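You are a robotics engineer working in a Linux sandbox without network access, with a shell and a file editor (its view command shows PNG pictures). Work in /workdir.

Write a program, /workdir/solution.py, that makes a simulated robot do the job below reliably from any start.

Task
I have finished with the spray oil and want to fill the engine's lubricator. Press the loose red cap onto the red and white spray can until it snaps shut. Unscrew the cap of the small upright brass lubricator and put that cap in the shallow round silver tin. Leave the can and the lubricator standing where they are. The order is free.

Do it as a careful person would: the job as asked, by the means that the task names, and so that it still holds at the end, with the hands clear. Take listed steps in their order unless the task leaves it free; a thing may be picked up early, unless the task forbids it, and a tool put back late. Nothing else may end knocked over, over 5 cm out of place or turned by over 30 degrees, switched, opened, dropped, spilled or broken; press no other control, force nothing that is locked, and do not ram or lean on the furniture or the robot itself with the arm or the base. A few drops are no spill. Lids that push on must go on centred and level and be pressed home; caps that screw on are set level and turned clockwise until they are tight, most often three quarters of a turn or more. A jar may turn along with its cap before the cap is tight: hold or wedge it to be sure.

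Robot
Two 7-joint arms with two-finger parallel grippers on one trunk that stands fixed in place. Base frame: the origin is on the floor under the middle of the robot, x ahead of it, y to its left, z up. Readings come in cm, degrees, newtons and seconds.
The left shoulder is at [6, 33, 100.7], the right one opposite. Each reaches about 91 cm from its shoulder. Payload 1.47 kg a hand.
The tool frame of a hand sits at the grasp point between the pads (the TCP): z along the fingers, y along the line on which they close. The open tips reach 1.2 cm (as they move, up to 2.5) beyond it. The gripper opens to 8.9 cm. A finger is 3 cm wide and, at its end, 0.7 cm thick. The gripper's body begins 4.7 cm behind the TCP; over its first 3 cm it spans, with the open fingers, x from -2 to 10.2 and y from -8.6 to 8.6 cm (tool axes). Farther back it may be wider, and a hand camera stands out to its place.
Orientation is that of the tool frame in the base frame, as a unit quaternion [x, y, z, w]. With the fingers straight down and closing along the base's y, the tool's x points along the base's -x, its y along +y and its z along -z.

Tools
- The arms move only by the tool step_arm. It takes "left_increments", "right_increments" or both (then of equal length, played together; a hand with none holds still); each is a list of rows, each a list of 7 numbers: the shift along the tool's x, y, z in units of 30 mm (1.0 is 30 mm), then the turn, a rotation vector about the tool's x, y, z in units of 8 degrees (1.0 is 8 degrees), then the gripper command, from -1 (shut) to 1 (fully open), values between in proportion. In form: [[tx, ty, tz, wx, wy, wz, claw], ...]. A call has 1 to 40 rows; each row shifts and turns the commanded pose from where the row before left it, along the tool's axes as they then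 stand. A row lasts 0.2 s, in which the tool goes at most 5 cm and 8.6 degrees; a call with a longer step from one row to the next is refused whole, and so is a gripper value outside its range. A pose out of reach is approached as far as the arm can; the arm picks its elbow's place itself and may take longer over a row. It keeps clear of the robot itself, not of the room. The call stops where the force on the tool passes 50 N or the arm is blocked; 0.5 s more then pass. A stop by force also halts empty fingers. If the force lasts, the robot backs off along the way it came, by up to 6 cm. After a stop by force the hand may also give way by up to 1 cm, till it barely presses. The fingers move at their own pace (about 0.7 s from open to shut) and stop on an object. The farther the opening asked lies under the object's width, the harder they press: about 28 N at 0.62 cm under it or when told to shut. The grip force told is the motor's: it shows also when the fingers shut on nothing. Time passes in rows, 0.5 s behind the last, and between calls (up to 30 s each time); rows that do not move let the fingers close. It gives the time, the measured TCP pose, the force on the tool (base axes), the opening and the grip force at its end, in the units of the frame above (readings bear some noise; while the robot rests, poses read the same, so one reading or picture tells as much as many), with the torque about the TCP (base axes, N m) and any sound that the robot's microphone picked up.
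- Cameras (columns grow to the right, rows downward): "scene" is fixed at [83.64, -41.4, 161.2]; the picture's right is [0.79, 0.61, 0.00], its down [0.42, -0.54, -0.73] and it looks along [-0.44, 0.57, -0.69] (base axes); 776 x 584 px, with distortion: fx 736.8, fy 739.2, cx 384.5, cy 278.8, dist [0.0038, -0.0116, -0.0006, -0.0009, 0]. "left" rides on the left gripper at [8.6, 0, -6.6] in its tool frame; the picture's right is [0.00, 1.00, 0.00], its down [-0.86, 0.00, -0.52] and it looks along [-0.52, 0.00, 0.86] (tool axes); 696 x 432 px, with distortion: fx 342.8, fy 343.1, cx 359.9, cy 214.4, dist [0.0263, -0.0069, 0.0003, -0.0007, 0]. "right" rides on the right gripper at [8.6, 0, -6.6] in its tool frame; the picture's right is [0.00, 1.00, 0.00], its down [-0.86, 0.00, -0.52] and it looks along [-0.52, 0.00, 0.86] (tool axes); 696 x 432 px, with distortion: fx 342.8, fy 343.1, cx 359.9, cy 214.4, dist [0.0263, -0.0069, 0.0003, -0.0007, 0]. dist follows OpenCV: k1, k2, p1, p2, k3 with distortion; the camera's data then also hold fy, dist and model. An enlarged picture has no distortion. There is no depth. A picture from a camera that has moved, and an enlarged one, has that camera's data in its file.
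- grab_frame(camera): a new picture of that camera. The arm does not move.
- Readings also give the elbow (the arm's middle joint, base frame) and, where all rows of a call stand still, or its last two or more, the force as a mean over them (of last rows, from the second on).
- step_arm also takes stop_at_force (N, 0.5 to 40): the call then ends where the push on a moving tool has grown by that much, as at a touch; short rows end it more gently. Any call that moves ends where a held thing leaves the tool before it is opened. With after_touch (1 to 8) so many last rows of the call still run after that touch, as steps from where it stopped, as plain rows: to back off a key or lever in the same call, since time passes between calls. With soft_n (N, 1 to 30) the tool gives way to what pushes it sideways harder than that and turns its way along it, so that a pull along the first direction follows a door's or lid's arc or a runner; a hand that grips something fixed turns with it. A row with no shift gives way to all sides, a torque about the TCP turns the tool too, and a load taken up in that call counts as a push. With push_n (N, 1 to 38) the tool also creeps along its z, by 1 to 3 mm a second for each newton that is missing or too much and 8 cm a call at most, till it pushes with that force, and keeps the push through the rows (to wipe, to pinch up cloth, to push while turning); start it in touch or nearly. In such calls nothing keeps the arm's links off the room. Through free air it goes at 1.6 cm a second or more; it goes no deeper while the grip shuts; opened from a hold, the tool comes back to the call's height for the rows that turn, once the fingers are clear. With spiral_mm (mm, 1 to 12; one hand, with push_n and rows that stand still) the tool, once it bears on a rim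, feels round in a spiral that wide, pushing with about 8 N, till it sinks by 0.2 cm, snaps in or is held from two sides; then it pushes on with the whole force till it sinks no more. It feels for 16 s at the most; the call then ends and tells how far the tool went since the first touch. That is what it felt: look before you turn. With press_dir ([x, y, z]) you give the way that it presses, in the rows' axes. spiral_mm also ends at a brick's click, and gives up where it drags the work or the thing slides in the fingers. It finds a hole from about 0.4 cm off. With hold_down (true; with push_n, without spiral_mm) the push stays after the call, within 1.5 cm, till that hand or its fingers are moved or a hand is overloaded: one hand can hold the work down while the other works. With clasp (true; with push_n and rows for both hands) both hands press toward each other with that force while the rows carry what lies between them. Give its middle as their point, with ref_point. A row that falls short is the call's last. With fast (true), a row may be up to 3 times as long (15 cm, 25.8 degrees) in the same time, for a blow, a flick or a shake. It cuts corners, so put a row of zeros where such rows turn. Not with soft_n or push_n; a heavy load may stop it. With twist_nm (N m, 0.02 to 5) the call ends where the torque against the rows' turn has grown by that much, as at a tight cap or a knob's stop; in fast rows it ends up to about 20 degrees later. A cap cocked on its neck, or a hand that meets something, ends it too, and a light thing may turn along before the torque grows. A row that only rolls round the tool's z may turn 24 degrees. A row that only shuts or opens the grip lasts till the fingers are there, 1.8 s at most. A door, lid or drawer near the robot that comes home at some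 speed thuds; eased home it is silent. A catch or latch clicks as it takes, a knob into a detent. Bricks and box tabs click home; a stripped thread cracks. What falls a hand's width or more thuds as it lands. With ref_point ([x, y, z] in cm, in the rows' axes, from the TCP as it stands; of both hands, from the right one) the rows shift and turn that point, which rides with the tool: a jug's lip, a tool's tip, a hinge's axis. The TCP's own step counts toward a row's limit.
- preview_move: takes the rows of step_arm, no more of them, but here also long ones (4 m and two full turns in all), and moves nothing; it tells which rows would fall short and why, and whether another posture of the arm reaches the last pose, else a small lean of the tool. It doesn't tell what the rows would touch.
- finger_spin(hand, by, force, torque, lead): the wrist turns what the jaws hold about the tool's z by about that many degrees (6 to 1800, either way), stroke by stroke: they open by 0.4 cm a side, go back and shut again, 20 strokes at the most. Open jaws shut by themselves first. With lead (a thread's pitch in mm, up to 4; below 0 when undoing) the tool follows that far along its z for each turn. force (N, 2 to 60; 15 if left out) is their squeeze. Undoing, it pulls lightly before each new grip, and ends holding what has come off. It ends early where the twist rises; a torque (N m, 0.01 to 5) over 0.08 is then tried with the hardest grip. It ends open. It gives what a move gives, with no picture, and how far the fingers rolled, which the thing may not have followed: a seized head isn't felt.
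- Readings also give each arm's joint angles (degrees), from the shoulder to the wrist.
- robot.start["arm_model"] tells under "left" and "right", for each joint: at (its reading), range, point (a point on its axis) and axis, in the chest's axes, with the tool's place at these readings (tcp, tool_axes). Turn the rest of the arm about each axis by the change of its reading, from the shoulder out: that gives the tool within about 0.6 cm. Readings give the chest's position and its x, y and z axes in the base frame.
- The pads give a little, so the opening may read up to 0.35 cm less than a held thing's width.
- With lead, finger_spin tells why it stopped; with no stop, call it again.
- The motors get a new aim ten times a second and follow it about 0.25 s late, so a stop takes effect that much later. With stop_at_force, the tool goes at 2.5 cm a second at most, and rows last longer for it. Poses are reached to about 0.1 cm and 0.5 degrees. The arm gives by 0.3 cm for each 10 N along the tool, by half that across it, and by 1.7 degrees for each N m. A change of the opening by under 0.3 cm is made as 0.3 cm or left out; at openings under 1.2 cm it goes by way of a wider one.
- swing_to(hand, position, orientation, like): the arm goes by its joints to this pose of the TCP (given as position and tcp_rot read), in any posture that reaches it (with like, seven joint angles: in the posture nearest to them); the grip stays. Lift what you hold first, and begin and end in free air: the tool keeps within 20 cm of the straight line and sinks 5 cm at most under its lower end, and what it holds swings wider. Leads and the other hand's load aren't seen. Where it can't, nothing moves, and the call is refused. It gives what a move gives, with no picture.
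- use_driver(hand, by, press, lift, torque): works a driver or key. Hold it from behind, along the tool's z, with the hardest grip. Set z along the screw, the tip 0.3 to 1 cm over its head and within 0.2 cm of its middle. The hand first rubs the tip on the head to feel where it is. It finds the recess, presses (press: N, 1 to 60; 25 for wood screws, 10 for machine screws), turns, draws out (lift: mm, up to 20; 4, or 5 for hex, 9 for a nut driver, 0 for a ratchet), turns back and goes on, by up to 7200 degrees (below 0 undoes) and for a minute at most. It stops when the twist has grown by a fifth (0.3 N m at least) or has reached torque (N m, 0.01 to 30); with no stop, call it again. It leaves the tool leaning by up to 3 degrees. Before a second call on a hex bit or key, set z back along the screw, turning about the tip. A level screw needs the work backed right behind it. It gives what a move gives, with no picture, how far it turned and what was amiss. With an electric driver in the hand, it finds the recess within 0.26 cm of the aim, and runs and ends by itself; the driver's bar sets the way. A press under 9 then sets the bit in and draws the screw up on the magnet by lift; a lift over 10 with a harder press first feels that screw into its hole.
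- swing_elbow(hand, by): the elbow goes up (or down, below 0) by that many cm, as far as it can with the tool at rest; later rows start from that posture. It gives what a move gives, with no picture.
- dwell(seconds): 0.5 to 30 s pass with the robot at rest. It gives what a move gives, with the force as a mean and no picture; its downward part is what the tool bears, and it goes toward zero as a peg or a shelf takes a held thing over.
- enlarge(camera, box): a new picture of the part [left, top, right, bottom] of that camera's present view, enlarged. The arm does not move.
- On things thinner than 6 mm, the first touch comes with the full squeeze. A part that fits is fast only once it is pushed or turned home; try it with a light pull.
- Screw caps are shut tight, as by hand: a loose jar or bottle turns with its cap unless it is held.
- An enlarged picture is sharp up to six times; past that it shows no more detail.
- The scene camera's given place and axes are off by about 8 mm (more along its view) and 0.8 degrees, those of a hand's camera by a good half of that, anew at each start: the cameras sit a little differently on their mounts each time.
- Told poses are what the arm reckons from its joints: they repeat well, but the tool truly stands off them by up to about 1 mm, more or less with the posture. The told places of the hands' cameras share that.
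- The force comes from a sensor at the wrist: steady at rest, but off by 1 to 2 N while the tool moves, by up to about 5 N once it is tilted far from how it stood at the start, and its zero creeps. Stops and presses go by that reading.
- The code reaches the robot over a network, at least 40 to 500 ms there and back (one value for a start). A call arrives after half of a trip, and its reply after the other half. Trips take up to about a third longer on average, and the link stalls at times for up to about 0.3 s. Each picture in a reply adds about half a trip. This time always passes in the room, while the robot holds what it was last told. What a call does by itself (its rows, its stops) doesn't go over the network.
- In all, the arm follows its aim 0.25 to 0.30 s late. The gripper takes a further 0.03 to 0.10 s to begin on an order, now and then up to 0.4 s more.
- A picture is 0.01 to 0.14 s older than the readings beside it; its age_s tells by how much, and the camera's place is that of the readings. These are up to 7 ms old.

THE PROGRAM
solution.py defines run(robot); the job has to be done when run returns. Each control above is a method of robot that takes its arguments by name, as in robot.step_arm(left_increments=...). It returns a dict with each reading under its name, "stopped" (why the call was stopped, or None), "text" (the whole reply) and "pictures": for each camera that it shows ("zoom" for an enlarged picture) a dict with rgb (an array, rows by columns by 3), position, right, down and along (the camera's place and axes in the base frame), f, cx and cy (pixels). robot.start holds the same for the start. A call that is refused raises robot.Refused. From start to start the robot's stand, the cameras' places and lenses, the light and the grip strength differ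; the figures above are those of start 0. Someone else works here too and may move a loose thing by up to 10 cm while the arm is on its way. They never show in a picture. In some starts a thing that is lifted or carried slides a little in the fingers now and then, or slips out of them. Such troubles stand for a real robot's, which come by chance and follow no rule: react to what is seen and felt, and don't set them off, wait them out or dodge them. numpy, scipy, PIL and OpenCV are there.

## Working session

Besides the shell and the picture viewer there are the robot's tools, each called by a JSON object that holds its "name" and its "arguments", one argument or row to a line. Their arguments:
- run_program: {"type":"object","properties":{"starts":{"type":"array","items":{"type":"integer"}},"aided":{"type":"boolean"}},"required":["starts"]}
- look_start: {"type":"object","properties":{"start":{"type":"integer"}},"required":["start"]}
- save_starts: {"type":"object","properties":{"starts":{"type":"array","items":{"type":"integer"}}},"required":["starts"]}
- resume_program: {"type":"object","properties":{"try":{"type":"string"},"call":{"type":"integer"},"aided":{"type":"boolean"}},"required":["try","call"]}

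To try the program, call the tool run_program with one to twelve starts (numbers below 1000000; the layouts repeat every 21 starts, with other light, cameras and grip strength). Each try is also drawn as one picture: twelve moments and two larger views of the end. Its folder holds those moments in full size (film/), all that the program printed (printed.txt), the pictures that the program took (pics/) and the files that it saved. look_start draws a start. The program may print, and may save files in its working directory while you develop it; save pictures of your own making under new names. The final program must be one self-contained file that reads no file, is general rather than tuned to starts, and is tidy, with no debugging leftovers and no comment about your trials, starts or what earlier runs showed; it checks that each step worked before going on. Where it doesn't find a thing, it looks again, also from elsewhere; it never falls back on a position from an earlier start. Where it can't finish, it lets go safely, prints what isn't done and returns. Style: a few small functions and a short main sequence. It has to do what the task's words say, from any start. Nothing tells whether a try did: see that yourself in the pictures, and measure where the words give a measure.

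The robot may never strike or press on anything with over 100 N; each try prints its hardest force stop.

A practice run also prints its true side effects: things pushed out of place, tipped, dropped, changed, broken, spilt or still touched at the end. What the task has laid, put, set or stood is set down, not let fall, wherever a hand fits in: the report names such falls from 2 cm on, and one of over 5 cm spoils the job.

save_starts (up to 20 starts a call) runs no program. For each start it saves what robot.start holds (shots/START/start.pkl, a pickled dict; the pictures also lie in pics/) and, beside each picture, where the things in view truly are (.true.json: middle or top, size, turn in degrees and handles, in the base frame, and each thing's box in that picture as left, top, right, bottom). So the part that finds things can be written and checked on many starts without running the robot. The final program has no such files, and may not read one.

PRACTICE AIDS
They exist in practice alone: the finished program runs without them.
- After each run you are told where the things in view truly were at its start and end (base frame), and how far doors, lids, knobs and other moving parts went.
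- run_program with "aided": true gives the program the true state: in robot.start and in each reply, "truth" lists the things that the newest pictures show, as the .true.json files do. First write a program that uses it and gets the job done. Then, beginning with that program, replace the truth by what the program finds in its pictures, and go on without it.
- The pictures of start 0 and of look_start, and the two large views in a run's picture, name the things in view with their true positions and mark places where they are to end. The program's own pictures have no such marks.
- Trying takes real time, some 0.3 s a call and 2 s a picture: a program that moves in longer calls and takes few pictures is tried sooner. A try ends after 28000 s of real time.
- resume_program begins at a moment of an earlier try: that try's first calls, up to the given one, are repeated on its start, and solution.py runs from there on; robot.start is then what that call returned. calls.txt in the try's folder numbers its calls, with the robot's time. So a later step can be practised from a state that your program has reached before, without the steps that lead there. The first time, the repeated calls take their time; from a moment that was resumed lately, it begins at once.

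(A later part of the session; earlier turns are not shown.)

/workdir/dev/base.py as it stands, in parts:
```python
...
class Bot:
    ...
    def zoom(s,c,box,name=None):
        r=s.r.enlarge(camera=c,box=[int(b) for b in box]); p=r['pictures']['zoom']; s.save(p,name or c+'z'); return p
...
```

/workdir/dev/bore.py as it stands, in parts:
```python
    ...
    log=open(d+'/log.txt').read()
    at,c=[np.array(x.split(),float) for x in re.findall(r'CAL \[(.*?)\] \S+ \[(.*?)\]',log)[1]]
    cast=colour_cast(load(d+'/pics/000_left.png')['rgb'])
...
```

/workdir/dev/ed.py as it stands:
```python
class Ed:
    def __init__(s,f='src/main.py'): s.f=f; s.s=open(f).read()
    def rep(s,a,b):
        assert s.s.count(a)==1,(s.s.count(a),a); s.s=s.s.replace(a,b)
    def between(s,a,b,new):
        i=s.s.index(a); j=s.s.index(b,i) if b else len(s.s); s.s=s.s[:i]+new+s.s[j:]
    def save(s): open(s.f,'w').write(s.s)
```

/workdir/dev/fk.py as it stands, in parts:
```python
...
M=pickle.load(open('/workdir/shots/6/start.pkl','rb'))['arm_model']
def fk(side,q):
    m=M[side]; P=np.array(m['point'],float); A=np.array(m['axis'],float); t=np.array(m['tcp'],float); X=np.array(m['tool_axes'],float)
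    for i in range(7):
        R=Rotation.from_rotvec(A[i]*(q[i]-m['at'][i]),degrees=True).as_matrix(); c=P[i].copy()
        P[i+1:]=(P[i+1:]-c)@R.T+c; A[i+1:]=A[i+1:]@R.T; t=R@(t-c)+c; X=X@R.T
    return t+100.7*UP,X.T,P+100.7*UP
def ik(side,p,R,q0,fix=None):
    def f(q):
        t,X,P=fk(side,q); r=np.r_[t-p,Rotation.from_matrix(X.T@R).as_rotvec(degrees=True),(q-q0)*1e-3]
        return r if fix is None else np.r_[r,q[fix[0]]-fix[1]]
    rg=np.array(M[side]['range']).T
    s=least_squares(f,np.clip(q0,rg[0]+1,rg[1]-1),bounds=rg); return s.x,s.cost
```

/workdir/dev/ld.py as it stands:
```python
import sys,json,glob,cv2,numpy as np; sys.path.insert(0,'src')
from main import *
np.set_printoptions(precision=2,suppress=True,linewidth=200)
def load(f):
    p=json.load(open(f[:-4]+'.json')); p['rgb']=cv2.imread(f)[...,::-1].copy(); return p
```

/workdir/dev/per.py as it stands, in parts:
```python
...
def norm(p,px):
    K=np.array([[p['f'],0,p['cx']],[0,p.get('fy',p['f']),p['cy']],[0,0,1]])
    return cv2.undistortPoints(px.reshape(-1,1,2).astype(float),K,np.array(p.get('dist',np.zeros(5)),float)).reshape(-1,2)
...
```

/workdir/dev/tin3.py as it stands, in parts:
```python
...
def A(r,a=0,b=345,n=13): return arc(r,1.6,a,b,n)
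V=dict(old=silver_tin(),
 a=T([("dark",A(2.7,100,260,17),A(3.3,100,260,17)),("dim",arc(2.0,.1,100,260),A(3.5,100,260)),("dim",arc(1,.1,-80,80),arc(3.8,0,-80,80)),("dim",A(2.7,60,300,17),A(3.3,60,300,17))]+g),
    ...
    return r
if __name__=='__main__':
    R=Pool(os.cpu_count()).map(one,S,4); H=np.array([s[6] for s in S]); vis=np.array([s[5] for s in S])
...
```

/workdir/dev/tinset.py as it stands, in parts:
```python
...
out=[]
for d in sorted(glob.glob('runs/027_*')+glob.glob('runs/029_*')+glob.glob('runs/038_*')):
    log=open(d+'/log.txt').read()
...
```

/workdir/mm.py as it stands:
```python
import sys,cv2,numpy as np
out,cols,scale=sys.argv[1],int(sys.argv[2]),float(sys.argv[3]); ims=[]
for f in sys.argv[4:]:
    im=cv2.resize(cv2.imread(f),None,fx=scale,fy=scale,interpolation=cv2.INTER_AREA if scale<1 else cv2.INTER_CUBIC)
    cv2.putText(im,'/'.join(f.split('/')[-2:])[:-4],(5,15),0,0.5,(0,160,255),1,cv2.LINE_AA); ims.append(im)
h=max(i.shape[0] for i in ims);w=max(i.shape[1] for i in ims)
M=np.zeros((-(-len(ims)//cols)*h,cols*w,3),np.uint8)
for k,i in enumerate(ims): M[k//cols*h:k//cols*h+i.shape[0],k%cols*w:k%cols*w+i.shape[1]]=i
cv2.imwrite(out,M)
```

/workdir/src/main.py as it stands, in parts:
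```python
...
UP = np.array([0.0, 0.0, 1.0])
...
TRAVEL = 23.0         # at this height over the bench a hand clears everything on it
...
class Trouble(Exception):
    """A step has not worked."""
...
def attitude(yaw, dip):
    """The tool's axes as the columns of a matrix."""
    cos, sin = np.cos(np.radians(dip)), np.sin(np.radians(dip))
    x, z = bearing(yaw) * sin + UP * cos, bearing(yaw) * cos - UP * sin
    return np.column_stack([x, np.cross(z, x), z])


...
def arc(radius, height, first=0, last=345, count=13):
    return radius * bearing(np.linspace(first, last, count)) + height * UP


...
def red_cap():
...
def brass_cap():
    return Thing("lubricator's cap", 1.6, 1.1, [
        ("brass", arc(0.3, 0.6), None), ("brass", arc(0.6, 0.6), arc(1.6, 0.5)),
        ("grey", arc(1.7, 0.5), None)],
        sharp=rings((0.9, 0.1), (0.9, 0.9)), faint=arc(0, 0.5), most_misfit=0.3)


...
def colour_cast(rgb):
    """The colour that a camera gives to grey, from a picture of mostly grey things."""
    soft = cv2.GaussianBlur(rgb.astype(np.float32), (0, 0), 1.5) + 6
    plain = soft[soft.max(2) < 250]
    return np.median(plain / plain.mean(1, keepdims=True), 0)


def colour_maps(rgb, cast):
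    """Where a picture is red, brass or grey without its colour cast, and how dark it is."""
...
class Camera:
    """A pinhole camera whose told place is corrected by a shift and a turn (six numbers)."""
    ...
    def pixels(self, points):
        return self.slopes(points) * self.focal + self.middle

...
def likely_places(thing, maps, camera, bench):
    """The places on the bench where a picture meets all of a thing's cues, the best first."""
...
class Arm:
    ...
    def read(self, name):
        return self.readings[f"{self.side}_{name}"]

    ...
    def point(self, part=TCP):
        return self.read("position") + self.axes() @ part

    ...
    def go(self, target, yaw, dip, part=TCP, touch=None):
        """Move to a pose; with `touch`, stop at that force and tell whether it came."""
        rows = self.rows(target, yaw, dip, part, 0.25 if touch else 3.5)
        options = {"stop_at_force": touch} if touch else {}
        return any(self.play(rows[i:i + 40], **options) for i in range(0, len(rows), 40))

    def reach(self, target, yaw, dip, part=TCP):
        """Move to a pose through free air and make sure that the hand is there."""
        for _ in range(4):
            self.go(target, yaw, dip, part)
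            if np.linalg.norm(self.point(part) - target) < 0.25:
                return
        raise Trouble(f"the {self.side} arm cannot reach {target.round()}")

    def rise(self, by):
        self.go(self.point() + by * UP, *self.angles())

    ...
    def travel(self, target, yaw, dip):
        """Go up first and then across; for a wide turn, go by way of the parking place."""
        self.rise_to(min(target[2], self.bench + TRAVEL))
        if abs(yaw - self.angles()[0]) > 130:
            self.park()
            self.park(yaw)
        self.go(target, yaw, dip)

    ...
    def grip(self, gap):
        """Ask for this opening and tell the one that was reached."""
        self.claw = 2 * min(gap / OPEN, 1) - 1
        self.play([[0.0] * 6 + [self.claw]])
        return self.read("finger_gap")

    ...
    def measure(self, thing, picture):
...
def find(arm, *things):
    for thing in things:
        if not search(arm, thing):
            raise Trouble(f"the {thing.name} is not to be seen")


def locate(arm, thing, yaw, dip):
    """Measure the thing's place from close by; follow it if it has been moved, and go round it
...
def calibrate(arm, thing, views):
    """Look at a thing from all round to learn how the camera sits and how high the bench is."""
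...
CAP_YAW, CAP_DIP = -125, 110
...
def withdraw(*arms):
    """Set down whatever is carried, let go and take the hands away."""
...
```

{"name": "run_program", "arguments": {
  "starts": [111,112,113]
}}

```text
start 111: the program ran to its end; ended at 401 s after 249 calls; force stops 0; side effects: none; picture: runs/043_start111/film.png
truly, at the start (base frame, cm): penetrating oil can middle [57.5, -5.0, 96.1], turned -90.0 degrees; brass lubricator middle [57.5, 14.4, 89.7], turned -90.0 degrees; lid middle [59.0, -17.0, 90.3], turned -90.0 degrees; lubricator cap middle [57.5, 15.0, 91.8], turned -90.0 degrees
truly, at the end (base frame, cm): penetrating oil can middle [57.3, -5.2, 96.1], turned -89.0 degrees; brass lubricator middle [57.5, 14.6, 89.7], turned -97.0 degrees; lid middle [57.4, -5.1, 103.4], turned -91.0 degrees; 5 BA spanner middle [70.0, -38.0, 88.1], turned -20.0 degrees; lubricator cap middle [69.0, 21.0, 88.6], turned -1.0 degrees; 7 BA spanner middle [70.5, -41.5, 88.1], turned -8.0 degrees; brass pump eccentric middle [71.0, -23.6, 89.0], turned 60.0 degrees; pump strap cap middle [71.0, -23.5, 88.4], turned -124.0 degrees; nut tin middle [69.6, 20.8, 88.8], turned -91.0 degrees; second big end nut middle [73.9, 33.3, 88.9], turned -76.0 degrees
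[([54.6, 29.8, 88.0], 0.39)]

start 112: the program ran to its end; ended at 349 s after 237 calls; force stops 0; side effects: none; picture: runs/043_start112/film.png
truly, at the start (base frame, cm): penetrating oil can middle [57.5, 0.0, 96.1], turned -90.0 degrees; brass lubricator middle [57.5, 19.4, 89.7], turned -90.0 degrees; lid middle [59.0, -12.0, 90.3], turned -90.0 degrees; lubricator cap middle [57.5, 20.0, 91.8], turned -90.0 degrees
truly, at the end (base frame, cm): penetrating oil can middle [57.4, -0.1, 96.1], turned -90.0 degrees; brass lubricator middle [57.5, 19.6, 89.7], turned -96.0 degrees; lid middle [57.4, -0.1, 103.3], turned -91.0 degrees; lubricator cap middle [69.2, 26.4, 88.6], turned -8.0 degrees; 5 BA spanner middle [70.0, -33.0, 88.1], turned -20.0 degrees; nut tin middle [69.6, 26.0, 88.8], turned -90.0 degrees; 7 BA spanner middle [70.5, -36.5, 88.1], turned -8.0 degrees; oil brush middle [60.5, -58.5, 88.5], turned -78.0 degrees; second big end nut middle [73.9, 38.3, 88.9], turned -76.0 degrees
[]

start 113: the program ran to its end; ended at 353 s after 241 calls; force stops 0; side effects: none; picture: runs/043_start113/film.png
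truly, at the start (base frame, cm): penetrating oil can middle [62.5, -5.0, 96.1], turned -90.0 degrees; brass lubricator middle [62.5, 14.4, 89.7], turned -90.0 degrees; lubricator cap middle [62.5, 15.0, 91.8], turned -90.0 degrees
truly, at the end (base frame, cm): penetrating oil can middle [62.4, -5.0, 96.1], turned -90.0 degrees; brass lubricator middle [62.5, 14.5, 89.7], turned -95.0 degrees; lid middle [62.4, -5.0, 103.3], turned -91.0 degrees
[([61.4, 28.8, 88.0], 0.42)]
```

```bash
cd /workdir && awk '/comes_loose/{l=NR} {a[NR]=$0} END{for(i=l-1;i<=l+9;i++) print a[i]}' runs/043_start112/log.txt | cut -c1-175; python3 mm.py m.png 2 1 $(ls runs/043_start112/pics/*right.png | tail -2)
```

```text
320 comes_loose l n1 [57.45 20.45 92.68] [444. 120.] F[0.2, -0.1, 0.1] Mz-0.03 g2.0 J66   | o F[-0.3, -0.1, 7.9] g2.16 z90.36
321 comes_loose l n1 [57.6  20.46 93.09] [444. 120.] F[0.3, 0.1, -0.1] Mz-0.03 g2.0 J66   | o F[-0.3, 0.0, 8.0] g2.16 z90.36
324 lay_in_tin l n11 [68.86 26.52 90.54] [505. 108.] F[-0.1, -0.1, 0.1] Mz0.01 g2.0 J124   | o F[0.1, 0.3, 7.6] g2.16 z90.36
327 lay_in_tin l n12 [68.85 26.53 88.53] [505. 108.] F[-0.3, -0.1, 0.9] Mz0.02 g2.0 J123 STOP stopped in row 10 (left hand): the force on the tool changed  | o F[0.4, -0.3, 0.
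328 lay_in_tin l n1 [68.86 26.52 88.51] [505. 108.] F[-0.3, -0.2, 0.1] Mz0.02 g2.6 J123   | o F[0.2, -0.7, 0.8] g2.16 z90.38
329 withdraw r n1 [56.68 18.6  90.37] [62. 22.] F[0.3, -0.4, 0.3] Mz0.06 g4.2 J-143  snap 
331 withdraw r n6 [ 56.64  18.7  110.9 ] [62. 23.] F[0.2, -0.3, 0.0] Mz0.05 g4.2 J-94  snap 
335 withdraw r n16 [ 40.02 -34.18 117.88] [62. 89.] F[-0.4, -0.3, 0.0] Mz0.01 g4.2 J-55  snap 
337 locate l n6 [ 69.5   25.96 110.82] [505. 108.] F[-0.1, -0.7, -0.4] Mz0.03 g2.6 J135   
338 locate l n2 [ 64.68  29.36 111.12] [505. 108.] F[-0.2, 0.1, 0.5] Mz0.0 g2.6 J134   
   measure tin [0.96] True [69.73 25.94 87.96] 0 misfit 0.034
```

View /workdir/m.png

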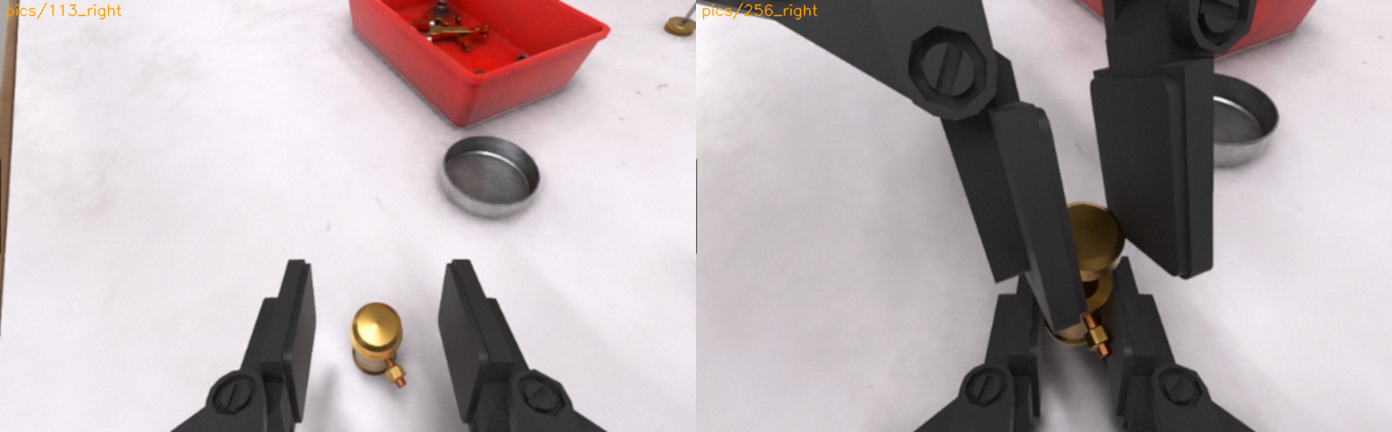

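```bash
cd /workdir && sed -i '/PEEK(right)/d' src/main.py && cp src/main.py src/main_v4.py && cat dev/fk.py | head -60; grep "hold_lub" runs/043_start112/log.txt | cut -c1-150; cat runs/041_start0/calls.txt | sed -n '238,262p' | cut -c1-120
```

```text
import sys,pickle; sys.path.insert(0,'/workdir/dev'); sys.path.insert(0,'/workdir/src')
from main import *
np.set_printoptions(precision=1,suppress=True,linewidth=200)
M=pickle.load(open('/workdir/shots/6/start.pkl','rb'))['arm_model']
def fk(side,q):
    m=M[side]; P=np.array(m['point'],float); A=np.array(m['axis'],float); t=np.array(m['tcp'],float); X=np.array(m['tool_axes'],float)
    for i in range(7):
        R=Rotation.from_rotvec(A[i]*(q[i]-m['at'][i]),degrees=True).as_matrix(); c=P[i].copy()
        P[i+1:]=(P[i+1:]-c)@R.T+c; A[i+1:]=A[i+1:]@R.T; t=R@(t-c)+c; X=X@R.T
    return t+100.7*UP,X.T,P+100.7*UP
def ik(side,p,R,q0,fix=None):
    def f(q):
        t,X,P=fk(side,q); r=np.r_[t-p,Rotation.from_matrix(X.T@R).as_rotvec(degrees=True),(q-q0)*1e-3]
        return r if fix is None else np.r_[r,q[fix[0]]-fix[1]]
    rg=np.array(M[side]['range']).T
    s=least_squares(f,np.clip(q0,rg[0]+1,rg[1]-1),bounds=rg); return s.x,s.cost
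117 hold_lubricator r n1 [ 39.04 -35.19 115.56] [-125.   90.] F[-0.1, -0.2, 0.0] Mz0.01 g4.48 J[34, -25, -24, 103, -10, 100, 135]  snap | o F[0.2, 0.0
137 hold_lubricator r n6 [ 58.05  21.11 113.76] [62. 23.] F[0.6, -0.2, 0.2] Mz0.08 g4.48 J[48, 16, -2, 94, 80, 15, -85]  snap | o F[0.2, 0.1, 0.3] g8.
139 hold_lubricator r n6 [58.08 21.13 95.9 ] [62. 23.] F[0.3, -0.2, 0.5] Mz0.04 g4.48 J[46, 29, -1, 97, 127, 20, -135]  snap | o F[0.2, 0.0, 0.3] g8.8
145 hold_lubricator r n25 [58.02 21.06 90.76] [62. 23.] F[0.7, -0.1, 0.9] Mz0.09 g4.48 J[47, 34, -3, 98, 134, 24, -142] STOP stopped in row 24 (right 
146 hold_lubricator r n1 [58.02 21.05 90.87] [62. 23.] F[0.4, 0.0, 0.4] Mz0.05 g4.48 J[47, 33, -3, 98, 134, 24, -142]  snap | o F[0.2, 0.0, 0.2] g8.88
147 hold_lubricator r n1 [58.   21.07 90.87] [62. 23.] F[0.2, -0.1, 0.1] Mz0.06 g2.16 J[47, 33, -3, 98, 134, 24, -143]  snap | o F[0.2, 0.1, 0.3] g8.8
148 hold_lubricator r n1 [58.06 21.09 90.86] [62. 22.] F[-0.1, -0.4, 8.5] Mz0.04 g2.16 J[47, 34, -4, 98, 135, 25, -143]  snap | o F[0.1, 0.1, 0.2] g8.
238 319.0 s step_arm
239 320.9 s step_arm
240 321.7 s step_arm
241 322.6 s step_arm
242 331.2 s step_arm
243 332.1 s step_arm
244 333.9 s step_arm
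245 334.0 s grab_frame
246 334.3 s enlarge
247 336.7 s step_arm
248 345.4 s step_arm
249 346.2 s step_arm
250 349.3 s step_arm
251 349.4 s grab_frame
252 350.0 s enlarge
253 352.3 s step_arm
254 352.4 s grab_frame
255 352.7 s enlarge
256 355.3 s step_arm
257 357.1 s step_arm
258 359.6 s step_arm
259 365.1 s step_arm
260 365.9 s step_arm
261 367.1 s step_arm
262 369.0 s step_arm
```

```bash
cd /workdir && cat > dev/k2.py <<'EOF'
from fk import *
print(M['right']['range'])
def path(side,spot,yaw,q0,dips=(110,90,70,50,35,23)):
    q=np.array(q0,float); out=[]
    for d in np.arange(dips[0],dips[-1]-1,-3):
        A=attitude(yaw,d); q,c=ik(side,np.array(spot)-A@np.array([-1.2,0,2.1]),A,q)
        if any(abs(d-x)<1.6 for x in dips):
            P=fk(side,q)[2]; out.append(f"{d}:{np.round(q[[0,2,4,5,6]]).astype(int).tolist()} z{P[4:,2].min()-88:.0f}{'!' if c>0.05 else ''}")
    print(side[0],spot[:2],yaw,' '.join(out))
for yaw in (0,20,40,60):
    path('right',(59,-20,90.5),yaw,[15,20,0,80,0,70,20-yaw])
for yaw in (340,320,300,280):
    path('left',(61,22,88.5),yaw,[95,20,0,80,0,70,350-yaw])
for yaw in (45,60,80):
    path('right',(52,25,88.5),yaw,[50,30,0,100,0,70,50-yaw])
EOF
python3 dev/k2.py; grep "lay_in_tin\|locate l" runs/043_start112/log.txt | head -1
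```

```text
[[-175.0, 175.0], [-116.0, 118.0], [-175.0, 175.0], [-3.0, 181.0], [-175.0, 175.0], [-95.0, 178.0], [-175.0, 175.0]]
r (59, -20) 0 110:[10, 2, 3, 93, 12] z18 89:[13, 1, -1, 60, 14] z20 71:[15, 0, -9, 33, 21] z19 50:[16, -6, -61, 7, 69] z16 35:[17, -4, -130, 13, 138] z13 23:[19, -1, -147, 31, 158] z10
r (59, -20) 20 110:[15, 0, -2, 94, -5] z18 89:[13, 0, 0, 60, -6] z20 71:[12, 1, 4, 32, -10] z19 50:[11, 9, 48, 0, -49] z16 35:[18, -3, 153, 8, -156] z13 23:[17, -5, 164, 27, -169] z10
r (59, -20) 40 110:[19, -1, -7, 90, -21] z18 89:[14, 0, 1, 60, -26] z20 71:[10, 1, 15, 36, -39] z19 50:[7, 5, 64, 19, -84] z16 35:[5, 4, 105, 26, -126] z13 23:[3, 1, 122, 40, -145] z10
r (59, -20) 60 110:[22, -2, -12, 84, -37] z18 89:[15, 0, 1, 60, -46] z20 71:[8, 2, 21, 44, -64] z19 50:[2, 4, 57, 38, -99] z16 35:[-3, 3, 81, 46, -122] z13 23:[-7, 1, 93, 57, -137] z10
l (61, 22) 340 110:[24, -20, 10, 94, -14] z16 89:[30, -21, 10, 59, -15] z18 71:[31, -21, 13, 31, -19] z17 50:[20, -2, 68, 2, -70] z14 35:[27, -15, 146, 13, -149] z11 23:[27, -18, 159, 31, -165] z8
l (61, 22) 320 110:[26, -17, 2, 89, -29] z16 89:[26, -17, 8, 59, -33] z18 71:[23, -14, 22, 36, -47] z17 50:[15, -6, 69, 21, -91] z14 35:[12, -6, 105, 29, -128] z11 23:[9, -8, 120, 44, -146] z8
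l (61, 22) 300 110:[29, -15, -5, 82, -43] z16 89:[23, -13, 6, 59, -52] z18 71:[16, -9, 25, 44, -70] z17 50:[7, -5, 60, 40, -103] z14 35:[1, -5, 81, 49, -125] z11 23:[-3, -5, 93, 60, -138] z8
l (61, 22) 280 110:[30, -14, -11, 73, -58] z16 89:[21, -10, 5, 59, -71] z18 71:[12, -7, 26, 53, -90] z17 50:[1, -3, 50, 58, -113] z14 35:[-6, -2, 64, 66, -126] z11 23:[-12, 0, 73, 75, -135] z8
r (52, 25) 45 110:[50, 2, 0, 103, 7] z14! 89:[52, 0, 0, 87, 7] z17! 71:[52, -4, 2, 82, 7] z18! 50:[49, -84, 79, 59, 9] z16! 35:[49, -92, 82, 37, 13] z11! 23:[48, -107, 86, 15, 22] z3!
r (52, 25) 60 110:[53, -3, 0, 103, -8] z14! 89:[52, 0, 0, 87, -8] z17! 71:[50, -5, 8, 82, -9] z18! 50:[46, -71, 80, 60, -13] z16! 35:[46, -67, 83, 37, -19] z11! 23:[48, -57, 86, 17, -32] z4!
r (52, 25) 80 110:[57, -10, 0, 102, -28] z14! 89:[52, 1, 0, 87, -28] z17! 71:[49, 1, 9, 84, -31] z17! 50:[42, -56, 81, 67, -40] z16! 35:[41, -43, 84, 53, -52] z12! 23:[42, -28, 86, 43, -67] z8!
86 locate l n3 [ 47.31  17.77 110.99] [195. 120.] F[-0.2, 0.1, -0.1] Mz0.0 g8.88 J-112   
```

```bash
cd /workdir && cat > dev/turn.py <<'EOF'

LOW_DIP = 23
def turn_over(arm, cap, yaw, part):
    arm.travel(cap.at + TRAVEL * UP, yaw, 90)
    arm.grip(2 * cap.radius + 1.4)
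    for middle, dip in ((cap.height / 2, 110), (cap.radius, 95)):
        arm.reach(cap.at + (middle + 6) * UP, yaw, LOW_DIP, part)
        arm.go(cap.at + middle * UP, yaw, LOW_DIP, part, touch=3)
        SAY(arm, 'down')
        if abs(arm.grip(0) / 2 - cap.radius) > 0.2 * cap.radius:
            raise Trouble(f"the fingers missed the {cap.name}")
        SAY(arm, 'grip')
        arm.rise(2.5)
        arm.reach(cap.at + (cap.radius + 1.5) * UP, yaw, dip, part)
        arm.go(cap.at, yaw, dip, part, touch=2.5)
        SAY(arm, 'set')
        arm.grip(2 * cap.radius + 1.4)
        arm.rise(6)
        SAY(arm, 'free')

def SAY(arm, tag):
    T = {t['name']: t for t in arm.robot.grab_frame(camera=arm.side).get("truth", [])}
    t = T.get("lid" if arm.side == "right" else "lubricator cap")
    print(tag, arm.point(), arm.read("finger_gap"), 'touch' if arm.readings["stopped"] else '', t and (t['centre'], t['tilt']), end=' | ' if tag != 'free' else '\n')
EOF
cat > dev/x9.py <<'EOF'

def run(robot):
    np.set_printoptions(precision=1, suppress=True, linewidth=200)
    R = dict(robot.start); left, a = Arm(robot, "left", R), Arm(robot, "right", R)
    withdraw(left, a)
    cap = red_cap(); find(a, cap)
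    calibrate(a, cap, [(165, 115), (130, 90), (20, 70), (-50, 90), (CAP_YAW, CAP_DIP)])
    for i in range(2):
        turn_over(a, cap, 55, np.array([0, 0, 0.4]))
        locate(a, cap, CAP_YAW, CAP_DIP)
        print(cap.at)
EOF
cat src/main.py dev/turn.py dev/x9.py > solution.py
```

```text
(no output)
```

{"name": "run_program", "arguments": {
  "starts": [0,1,50],
  "aided": true
}}

```text
start 0: the program ran to its end; ended at 154 s after 90 calls; force stops 0; side effects: none; picture: runs/044_start0/film.png
truly, at the start (base frame, cm): penetrating oil can middle [57.5, -5.0, 96.1], turned -90.0 degrees; brass lubricator middle [57.5, 14.4, 89.7], turned -90.0 degrees; lid middle [59.0, -17.0, 90.3], turned -90.0 degrees; lubricator cap middle [57.5, 15.0, 91.8], turned -90.0 degrees
truly, at the end (base frame, cm): penetrating oil can middle [57.5, -5.0, 96.1], turned -90.0 degrees; brass lubricator middle [57.5, 14.4, 89.7], turned -90.0 degrees; lid middle [59.9, -15.8, 90.3], turned -91.0 degrees; pump strap nut middle [70.3, -21.9, 88.4], turned -123.0 degrees; brass pump eccentric middle [71.0, -23.6, 89.0], turned 60.0 degrees; pump strap cap middle [71.0, -23.5, 88.4], turned -124.0 degrees; pump eccentric rod middle [72.6, -20.7, 88.4], turned -120.0 degrees; 5 BA spanner middle [70.0, -38.0, 88.1], turned -20.0 degrees; bright steel bar middle [80.5, -28.5, 88.5], turned -125.0 degrees; 7 BA spanner middle [70.5, -41.5, 88.1], turned -8.0 degrees; big end nut middle [73.5, 0.3, 90.0], turned -119.0 degrees; connecting rod middle [71.5, 1.5, 89.0], turned -119.0 degrees; big end cap middle [74.4, -0.1, 89.3], turned -119.0 degrees; crankshaft middle [75.0, 3.5, 89.9], turned -119.0 degrees; lubricator cap middle [57.5, 15.0,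 91.8], turned -90.0 degrees; 5 BA nut spinner middle [76.3, -45.0, 88.7], turned -2.0 degrees
truly, parts that move: pump strap liner turns from 0 (shut) to 360 (open) degrees: 0 at the start, 0 to 0 on the way, 0 at the end
down [ 58.8 -17.1  90.5] 7.99  ([59.0, -17.0, 90.3], 0) | grip [ 58.8 -17.1  90.5] 5.81  ([59.1, -16.9, 90.3], 0) | set [ 59.1 -16.7  91.7] 5.81 touch ([59.0, -17.0, 91.4], 86) | free [ 59.1 -16.8  97.7] 7.99  ([59.1, -16.9, 91.2], 90)
down [ 58.8 -17.1  91.5] 7.99  ([59.1, -16.9, 91.2], 90) | grip [ 58.8 -17.1  91.5] 5.85  ([59.1, -16.9, 91.2], 90) | set [ 59.  -16.8  91.5] 5.85 touch ([59.0, -17.1, 91.1], 162) | free [ 59.  -16.9  97.5] 8.02  ([59.4, -16.5, 90.3], 180)
[ 59.6 -15.9  88. ]
down [ 59.4 -16.3  90.6] 8.02  ([59.4, -16.5, 90.3], 180) | grip [ 59.4 -16.3  90.6] 5.85  ([59.4, -16.4, 90.3], 180) | set [ 59.7 -15.9  91.3] 5.85 touch ([59.6, -16.2, 91.4], 93) | free [ 59.7 -15.8  97.4] 7.99  ([59.6, -16.0, 91.2], 90)
down [ 59.4 -16.3  91.4] 7.99  ([59.6, -16.0, 91.2], 90) | grip [ 59.4 -16.3  91.4] 5.85  ([59.7, -16.0, 91.2], 90) | set [ 59.7 -15.9  91.6] 5.85 touch ([59.7, -16.0, 91.2], 18) | free [ 59.6 -15.8  97.6] 8.02  ([59.9, -15.8, 90.3], 0)
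[ 59.9 -15.7  88. ]

start 1: the program ran to its end; ended at 191 s after 90 calls; force stops 0; side effects: none; picture: runs/044_start1/film.png
truly, at the start (base frame, cm): penetrating oil can middle [57.5, 0.0, 96.1], turned -90.0 degrees; brass lubricator middle [57.5, 19.4, 89.7], turned -90.0 degrees; lid middle [59.0, -12.0, 90.3], turned -90.0 degrees; lubricator cap middle [57.5, 20.0, 91.8], turned -90.0 degrees
truly, at the end (base frame, cm): penetrating oil can middle [57.5, 0.0, 96.1], turned -90.0 degrees; brass lubricator middle [57.5, 19.4, 89.7], turned -90.0 degrees; lid middle [59.5, -11.1, 90.3], turned -91.0 degrees; brass pump eccentric middle [71.0, -18.6, 89.0], turned 60.0 degrees; pump strap cap middle [71.0, -18.5, 88.4], turned -124.0 degrees; pump eccentric rod middle [72.6, -15.7, 88.4], turned -120.0 degrees; 5 BA spanner middle [70.0, -33.0, 88.1], turned -20.0 degrees; bright steel bar middle [80.5, -23.5, 88.5], turned -125.0 degrees; 7 BA spanner middle [70.5, -36.5, 88.1], turned -8.0 degrees; lubricator cap middle [57.5, 20.0, 91.8], turned -90.0 degrees; connecting rod middle [71.5, 6.5, 89.0], turned -119.0 degrees; big end cap middle [74.4, 4.9, 89.3], turned -119.0 degrees; crankshaft middle [75.0, 8.5, 89.9], turned -119.0 degrees; 5 BA nut spinner middle [76.3, -40.0, 88.7], turned -2.0 degrees; 7 BA nut spinner middle [76.3, -43.5, 88.7], turned -2.0 degrees; strap cap middle [76.0, 12.0, 89.7], turned -119.0 degrees
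truly, parts that move: pump strap liner turns from 0 (shut) to 360 (open) degrees: 0 at the start, 0 to 0 on the way, 0 at the end
down [ 58.5 -12.3  90.4] 8.0  ([59.0, -12.0, 90.3], 0) | grip [ 58.5 -12.3  90.5] 5.82  ([58.9, -11.8, 90.3], 0) | set [ 58.9 -11.8  91.9] 5.82 touch ([58.8, -12.0, 91.4], 87) | free [ 58.9 -11.7  97.9] 8.03  ([58.8, -11.8, 91.2], 90)
down [ 58.7 -12.4  91.3] 8.03  ([58.8, -11.8, 91.2], 90) | grip [ 58.7 -12.3  91.3] 5.89  ([59.1, -11.9, 91.3], 90) | set [ 59.  -11.9  91.6] 5.89 touch ([59.0, -11.9, 91.1], 162) | free [ 59.  -12.   97.6] 8.06  ([59.3, -11.6, 90.3], 180)
[ 59.5 -11.2  87.9]
down [ 59.4 -11.3  90.3] 8.06  ([59.3, -11.6, 90.3], 180) | grip [ 59.4 -11.3  90.4] 5.79  ([59.3, -11.5, 90.3], 180) | set [ 59.7 -11.1  91.2] 5.79 touch ([59.7, -11.2, 91.3], 93) | free [ 59.6 -11.1  97.1] 8.0  ([59.7, -11.0, 91.2], 90)
down [ 59.5 -11.3  91.4] 8.0  ([59.7, -11.0, 91.2], 90) | grip [ 59.4 -11.4  91.4] 5.82  ([59.7, -11.1, 91.2], 90) | set [ 59.5 -11.1  91.6] 5.82 touch ([59.5, -11.2, 91.2], 18) | free [ 59.5 -11.2  97.6] 8.03  ([59.5, -11.1, 90.3], 0)
[ 59.6 -11.   87.9]

start 50: the program ran to its end; ended at 159 s after 91 calls; force stops 0; side effects: none; picture: runs/044_start50/film.png
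truly, at the start (base frame, cm): penetrating oil can middle [62.5, -5.0, 96.1], turned -90.0 degrees; brass lubricator middle [62.5, 14.4, 89.7], turned -90.0 degrees; lid middle [64.0, -17.0, 90.3], turned -90.0 degrees; lubricator cap middle [62.5, 15.0, 91.8], turned -90.0 degrees
truly, at the end (base frame, cm): penetrating oil can middle [62.5, -5.0, 96.1], turned -90.0 degrees; brass lubricator middle [62.5, 14.4, 89.7], turned -90.0 degrees; lid middle [64.6, -16.1, 90.3], turned -91.0 degrees; brass pump eccentric middle [76.0, -23.6, 89.0], turned 60.0 degrees; pump strap cap middle [76.0, -23.5, 88.4], turned -124.0 degrees; pump eccentric rod middle [77.6, -20.7, 88.4], turned -120.0 degrees; 5 BA spanner middle [75.0, -38.0, 88.1], turned -20.0 degrees; 7 BA spanner middle [75.5, -41.5, 88.1], turned -8.0 degrees; bright steel bar middle [85.5, -28.5, 88.5], turned -125.0 degrees; connecting rod middle [76.5, 1.5, 89.0], turned -119.0 degrees; big end cap middle [79.4, -0.1, 89.3], turned -119.0 degrees; 5 BA nut spinner middle [81.3, -45.0, 88.7], turned -2.0 degrees; crankshaft middle [80.0, 3.5, 89.9], turned -119.0 degrees; lubricator cap middle [62.5, 15.0, 91.8], turned -90.0 degrees; 7 BA nut spinner middle [81.3, -48.5, 88.7], turned -2.0 degrees; strap cap middle [81.0, 7.0, 89.7], turned -119.0 degrees
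truly, parts that move: pump strap liner turns from 0 (shut) to 360 (open) degrees: 0 at the start, 0 to 0 on the way, 0 at the end
down [ 63.8 -17.3  90.4] 8.0  ([64.0, -17.0, 90.3], 0) | grip [ 63.8 -17.3  90.5] 5.83  ([64.1, -16.9, 90.3], 0) | set [ 64.  -17.   91.8] 5.83 touch ([64.0, -17.1, 91.4], 87) | free [ 63.9 -16.9  97.1] 8.04  ([64.0, -17.0, 91.2], 90)
down [ 63.8 -17.3  91.4] 8.04  ([64.0, -17.0, 91.2], 90) | grip [ 63.8 -17.3  91.4] 5.79  ([64.1, -17.0, 91.2], 90) | set [ 64.  -16.9  91.6] 5.79 touch ([64.0, -17.0, 91.1], 162) | free [ 64.  -16.9  97.6] 8.04  ([64.2, -16.6, 90.3], 180)
[ 64.4 -16.3  88. ]
down [ 64.2 -16.4  90.4] 8.04  ([64.2, -16.6, 90.3], 180) | grip [ 64.2 -16.5  90.4] 5.79  ([64.2, -16.5, 90.3], 180) | set [ 64.5 -16.2  91.3] 5.79 touch ([64.4, -16.3, 91.3], 93) | free [ 64.4 -16.2  94.6] 8.0  ([64.6, -16.1, 91.2], 90)
down [ 64.2 -16.5  91.3] 8.0  ([64.6, -16.1, 91.2], 90) | grip [ 64.2 -16.5  91.4] 5.83  ([64.6, -16.0, 91.2], 90) | set [ 64.4 -16.2  91.8] 5.83 touch ([64.5, -16.2, 91.2], 18) | free [ 64.4 -16.2  97.8] 8.04  ([64.6, -16.1, 90.3], 0)
[ 64.5 -16.1  88. ]
```

```bash
cd /workdir && python3 mm.py m.png 6 0.33 $(for s in 0 1 50; do ls runs/044_start$s/pics/*zoom.png | tail -2; done) $(ls runs/039_start5/pics/*zoom.png | sed -n '11,16p')
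```

```text
(no output)
```

View /workdir/m.png

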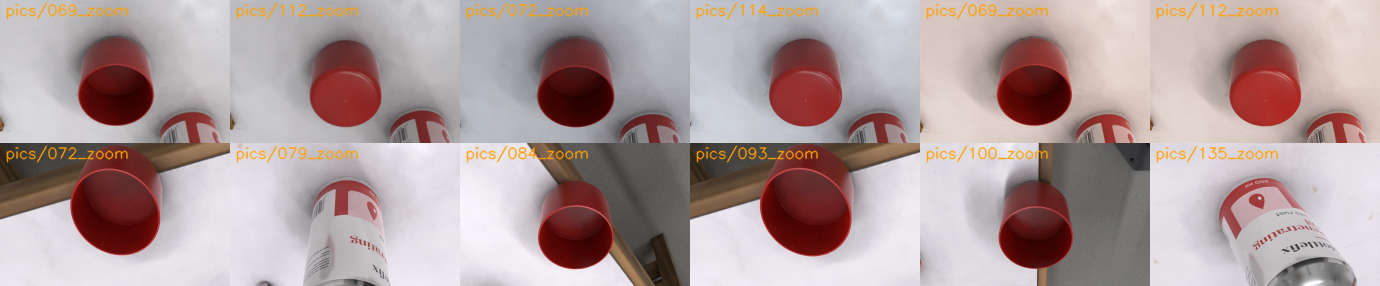

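```bash
cd /workdir && cat > dev/under.py <<'EOF'
from ld import *
import re, os, pickle
from multiprocessing import Pool
class FA: measure=Arm.measure
def brass(): return replace(brass_cap(),radius=1.0)
U={'red':[("dark",arc(2.2,4.6,110,250),arc(3.3,3.0,-60,60))],
   'brass':[("dim",arc(0.75,0.92,-60,60),arc(0.4,1.1,-60,60)),("dim",arc(0.75,0.92,-60,60),arc(0.93,0.7,-60,60)),("dark",arc(0.75,0.92,-60,60),arc(0.4,1.1,-60,60))]}
C=[]
def cal(d,k):
    if not os.path.exists(d+'/log.txt'): return np.zeros(6)+1e-6,88.
    at,c=[np.array(x.split(),float) for x in re.findall(r'CAL \[(.*?)\] \S+ \[(.*?)\]',open(d+'/log.txt').read())[k]]
    return c,at[2]
Z=lambda d: sorted(glob.glob(d+'/pics/*zoom.png'))
for d in sorted(glob.glob('runs/029_*')+glob.glob('runs/038_*')+glob.glob('runs/042_*')):
    C.append(('red',0,d,Z(d)[6])); C.append(('red',0,d,Z(d)[3+len(C)%3]))
    C.append(('brass',int(d.endswith('start27')),d,Z(d)[-1]))
for s in (0,1,50): d=f'runs/044_start{s}'; C+=[('red',1,d,Z(d)[-2]),('red',0,d,Z(d)[-1])]
d='runs/039_start5'; C+=[('red',1,d,Z(d)[i]) for i in (12,14)]
for s in (0,2,4,5,7,9): d=f'runs/041_start{s}'; C.append(('brass',1,d,Z(d)[-1]))
for s in (0,2,5): d=f'runs/041_start{s}'; C.append(('brass',1,d,Z(d)[-3]))
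d='runs/042_start27'; C+=[('brass',u,d,f'{d}/pics/{n}_zoom.png') for n,u in ((273,0),(283,0),(304,1),(314,1))]
def one(c):
    k,u,d,z=c; a=FA(); side='right' if k=='red' else 'left'
    a.cast=colour_cast(load(f'{d}/pics/000_{side}.png')['rgb']); a.correction,a.bench=cal(d,k=='brass')
    p=load(z); t=red_cap() if k=='red' else brass()
    if not a.measure(t,p): return None
    m=colour_maps(p['rgb'],a.cast); cam=Camera(p,a.correction)
    tw=(cam.origin-t.at)*(1,1,0); tw/=np.linalg.norm(tw); F=np.stack([tw,np.cross(UP,tw),UP]); out=[]
    for name,i,o in U[k]:
        sm=lambda P: map_coordinates(m[name].T,cam.pixels(t.at+P@F).T,order=1,cval=np.nan)
        out.append(np.nan_to_num(sm(i)-sm(o)).clip(0,1).mean())
    out.append(max([s for _,s in likely_places(replace(t,cues=[*t.cues,*U[k][:2]]),m,cam,a.bench)],default=0))
    return out
if __name__=='__main__':
    R=Pool(os.cpu_count()).map(one,C,1)
    for k in U:
        for u in (0,1):
            X=np.array([r for c,r in zip(C,R) if c[:2]==(k,u) and r is not None]); print(k,u,len(X),'lost',[c[3] for c,r in zip(C,R) if c[:2]==(k,u) and r is None])
            print(np.sort(X,0)[-5:].T if u==0 else X.T)
EOF
python3 dev/under.py
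```

```text
red 0 69 lost []
[[1. 1. 1. 1. 1.]
 [1. 1. 1. 1. 1.]]
red 1 4 lost ['runs/039_start5/pics/084_zoom.png']
[[1. 1. 1. 1.]
 [1. 1. 1. 1.]]
brass 0 34 lost []
[[0.52 0.52 0.53 0.54 0.57]
 [0.22 0.23 0.27 0.29 0.67]
 [0.23 0.24 0.24 0.24 0.29]
 [0.72 0.72 0.73 0.73 0.75]]
brass 1 12 lost []
[[1.   0.63 1.   0.26 1.   0.36 0.93 1.   1.   1.   1.   1.  ]
 [1.   0.42 1.   0.83 0.69 0.91 0.92 1.   1.   1.   1.   1.  ]
 [0.9  0.46 0.92 0.09 0.97 0.18 0.61 0.94 0.95 0.88 0.95 0.82]
 [1.   1.   1.   0.93 1.   0.95 0.85 1.   1.   1.   1.   1.  ]]
```

```bash
cd /workdir && cat > dev/under2.py <<'EOF'
from under import *
st=arc(0.75,0.92,-60,60)
V={'red':[[("dark",arc(2.4,4.6,120,240),arc(1.8,4.6,-60,60))],[("dark",arc(2.4,4.6,120,240),arc(1.0,4.6,-60,60))],[("dark",arc(2.4,4.6,140,220),arc(2.4,4.6,-40,40))]],
 'brass':[[("dark",st,arc(0.4,1.1,-60,60)),("dark",st,arc(0.93,0.7,-60,60))],
          [("dark",st,arc(0.4,1.1,-60,60)),("dark",st,arc(0.93,0.7,-60,60)),("brass",arc(1,0.35,-60,60),None)],
          [("dim",st,arc(0.4,1.1,-60,60)),("dim",st,arc(0.93,0.7,-60,60)),("brass",arc(1,0.35,-60,60),None)],
          [("dark",st,arc(0.4,1.1,-60,60)),("brass",arc(1,0.25,-60,60),None)],
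          [("dark",arc(0.75,0.92,-70,70),arc(0.5,1.1,-70,70)),("brass",arc(1,0.25,-60,60),None),("brass",arc(0.65,1.1,120,240),None)]]}
def one(c):
    k,u,d,z=c; side='right' if k=='red' else 'left'
    cast=colour_cast(load(f'{d}/pics/000_{side}.png')['rgb']); corr,bench=cal(d,k=='brass')
    p=load(z); t=red_cap() if k=='red' else brass(); m=colour_maps(p['rgb'],cast); cam=Camera(p,corr)
    return [max([s for _,s in likely_places(replace(t,cues=[*t.cues,*v]),m,cam,bench)],default=0) for v in V[k]]
if __name__=='__main__':
    R=Pool(os.cpu_count()).map(one,C,1)
    for k in U:
        for u in (0,1):
            X=np.array([r for c,r in zip(C,R) if c[:2]==(k,u)]); print(k,u,len(X))
            print(np.sort(X,0)[-8:].T if u==0 else X.T)
EOF
python3 dev/under2.py
```

```text
red 0 69
[[0.97 0.97 0.97 0.97 0.97 0.98 0.99 1.  ]
 [0.97 0.97 0.97 0.97 0.97 0.98 0.99 1.  ]
 [1.   1.   1.   1.   1.   1.   1.   1.  ]]
red 1 5
[[0.94 0.93 0.9  1.   1.  ]
 [0.96 0.91 0.88 1.   1.  ]
 [1.   1.   1.   1.   1.  ]]
brass 0 34
[[0.56 0.56 0.57 0.57 0.58 0.6  0.6  0.61]
 [0.   0.   0.   0.   0.   0.   0.   0.  ]
 [0.   0.   0.   0.   0.   0.   0.   0.  ]
 [0.32 0.32 0.32 0.32 0.33 0.33 0.33 0.34]
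 [0.3  0.3  0.31 0.31 0.31 0.31 0.32 0.32]]
brass 1 12
[[0.84 0.96 0.87 0.84 0.95 0.66 0.74 0.96 0.95 0.89 0.93 0.8 ]
 [0.71 0.94 0.72 0.   0.83 0.   0.   0.79 0.77 0.7  0.73 0.63]
 [0.85 0.98 0.85 0.   0.92 0.   0.   0.92 0.89 0.83 0.92 0.84]
 [0.72 0.9  0.72 0.   0.77 0.   0.   0.69 0.63 0.58 0.73 0.5 ]
 [0.67 0.82 0.66 0.   0.73 0.   0.   0.54 0.58 0.53 0.69 0.47]]
```

```bash
cd /workdir && python3 - <<'EOF'
import sys; sys.path.insert(0,'dev')
from ed import Ed
e=Ed()
e.rep('''    brass = (g - b''','''    darkness = -np.log(soft.max(2))
    brass = (g - b''')
e.rep('"dark": -np.log(g) / 0.45, "dim": -np.log(g) / 0.15}','"dark": darkness / 0.45, "dim": darkness / 0.15}')
e.save()
EOF
sed -i "s/^V={'red':\[/V={'red':[[(\"dark\",arc(2.4,4.6,120,240),arc(3.3,3.5,-60,60))],[(\"dim\",arc(2.4,4.6,120,240),arc(3.3,3.5,-60,60))],/" dev/under2.py; python3 dev/under2.py; sed -i 's/^V=dict(old=silver_tin(),/V=dict(old=silver_tin()); W=dict(/' dev/tin3.py; python3 dev/tin3.py
```

```text
red 0 69
[[0.61 0.62 0.62 0.67 0.69 0.71 0.72 0.77]
 [0.98 0.99 0.99 0.99 0.99 0.99 1.   1.  ]
 [0.36 0.36 0.36 0.37 0.37 0.37 0.38 0.39]
 [0.36 0.36 0.37 0.37 0.37 0.38 0.38 0.39]
 [0.33 0.34 0.35 0.35 0.36 0.37 0.38 0.4 ]]
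red 1 5
[[1.   1.   1.   0.74 0.9 ]
 [1.   1.   1.   1.   1.  ]
 [0.41 0.44 0.39 0.51 0.69]
 [0.41 0.42 0.38 0.47 0.48]
 [0.61 0.62 0.66 0.61 0.83]]
brass 0 34
[[0.5  0.5  0.5  0.51 0.51 0.51 0.51 0.54]
 [0.   0.   0.   0.   0.   0.   0.   0.  ]
 [0.   0.   0.   0.   0.   0.   0.   0.  ]
 [0.31 0.31 0.31 0.31 0.31 0.32 0.32 0.33]
 [0.   0.   0.   0.   0.   0.3  0.3  0.31]]
brass 1 12
[[0.68 0.87 0.77 0.69 0.86 0.39 0.66 0.81 0.85 0.76 0.78 0.6 ]
 [0.58 0.86 0.59 0.   0.72 0.   0.   0.67 0.68 0.56 0.56 0.48]
 [0.85 0.98 0.84 0.   0.92 0.   0.   0.89 0.88 0.83 0.91 0.78]
 [0.6  0.84 0.58 0.   0.7  0.   0.   0.54 0.58 0.48 0.57 0.39]
 [0.57 0.72 0.54 0.   0.67 0.   0.   0.46 0.54 0.44 0.54 0.36]]
old false [0.65 0.65 0.67 0.68 0.69] near [0.54 0.54 0.56 0.57 0.57]
    8 9.5 8 [0.34 0.4  0.41 0.42] med 0.42 err [0.48 0.65 0.67]
    9.5 11 8 [0.38 0.49 0.5  0.52] med 0.53 err [0.49 0.6  0.61]
    11 13 6 [0.52 0.53 0.62 0.63] med 0.62 err [0.5  0.64 0.68]
    14 17 19 [0.45 0.62 0.66 0.67] med 0.72 err [0.42 0.58 0.61]
    17 32 126 [0.79 0.81 0.82 0.86] med 0.98 err [0.19 0.44 0.61]
    32 50 47 [0.89 0.89 0.91 0.93] med 0.99 err [0.27 0.66 0.84]
```

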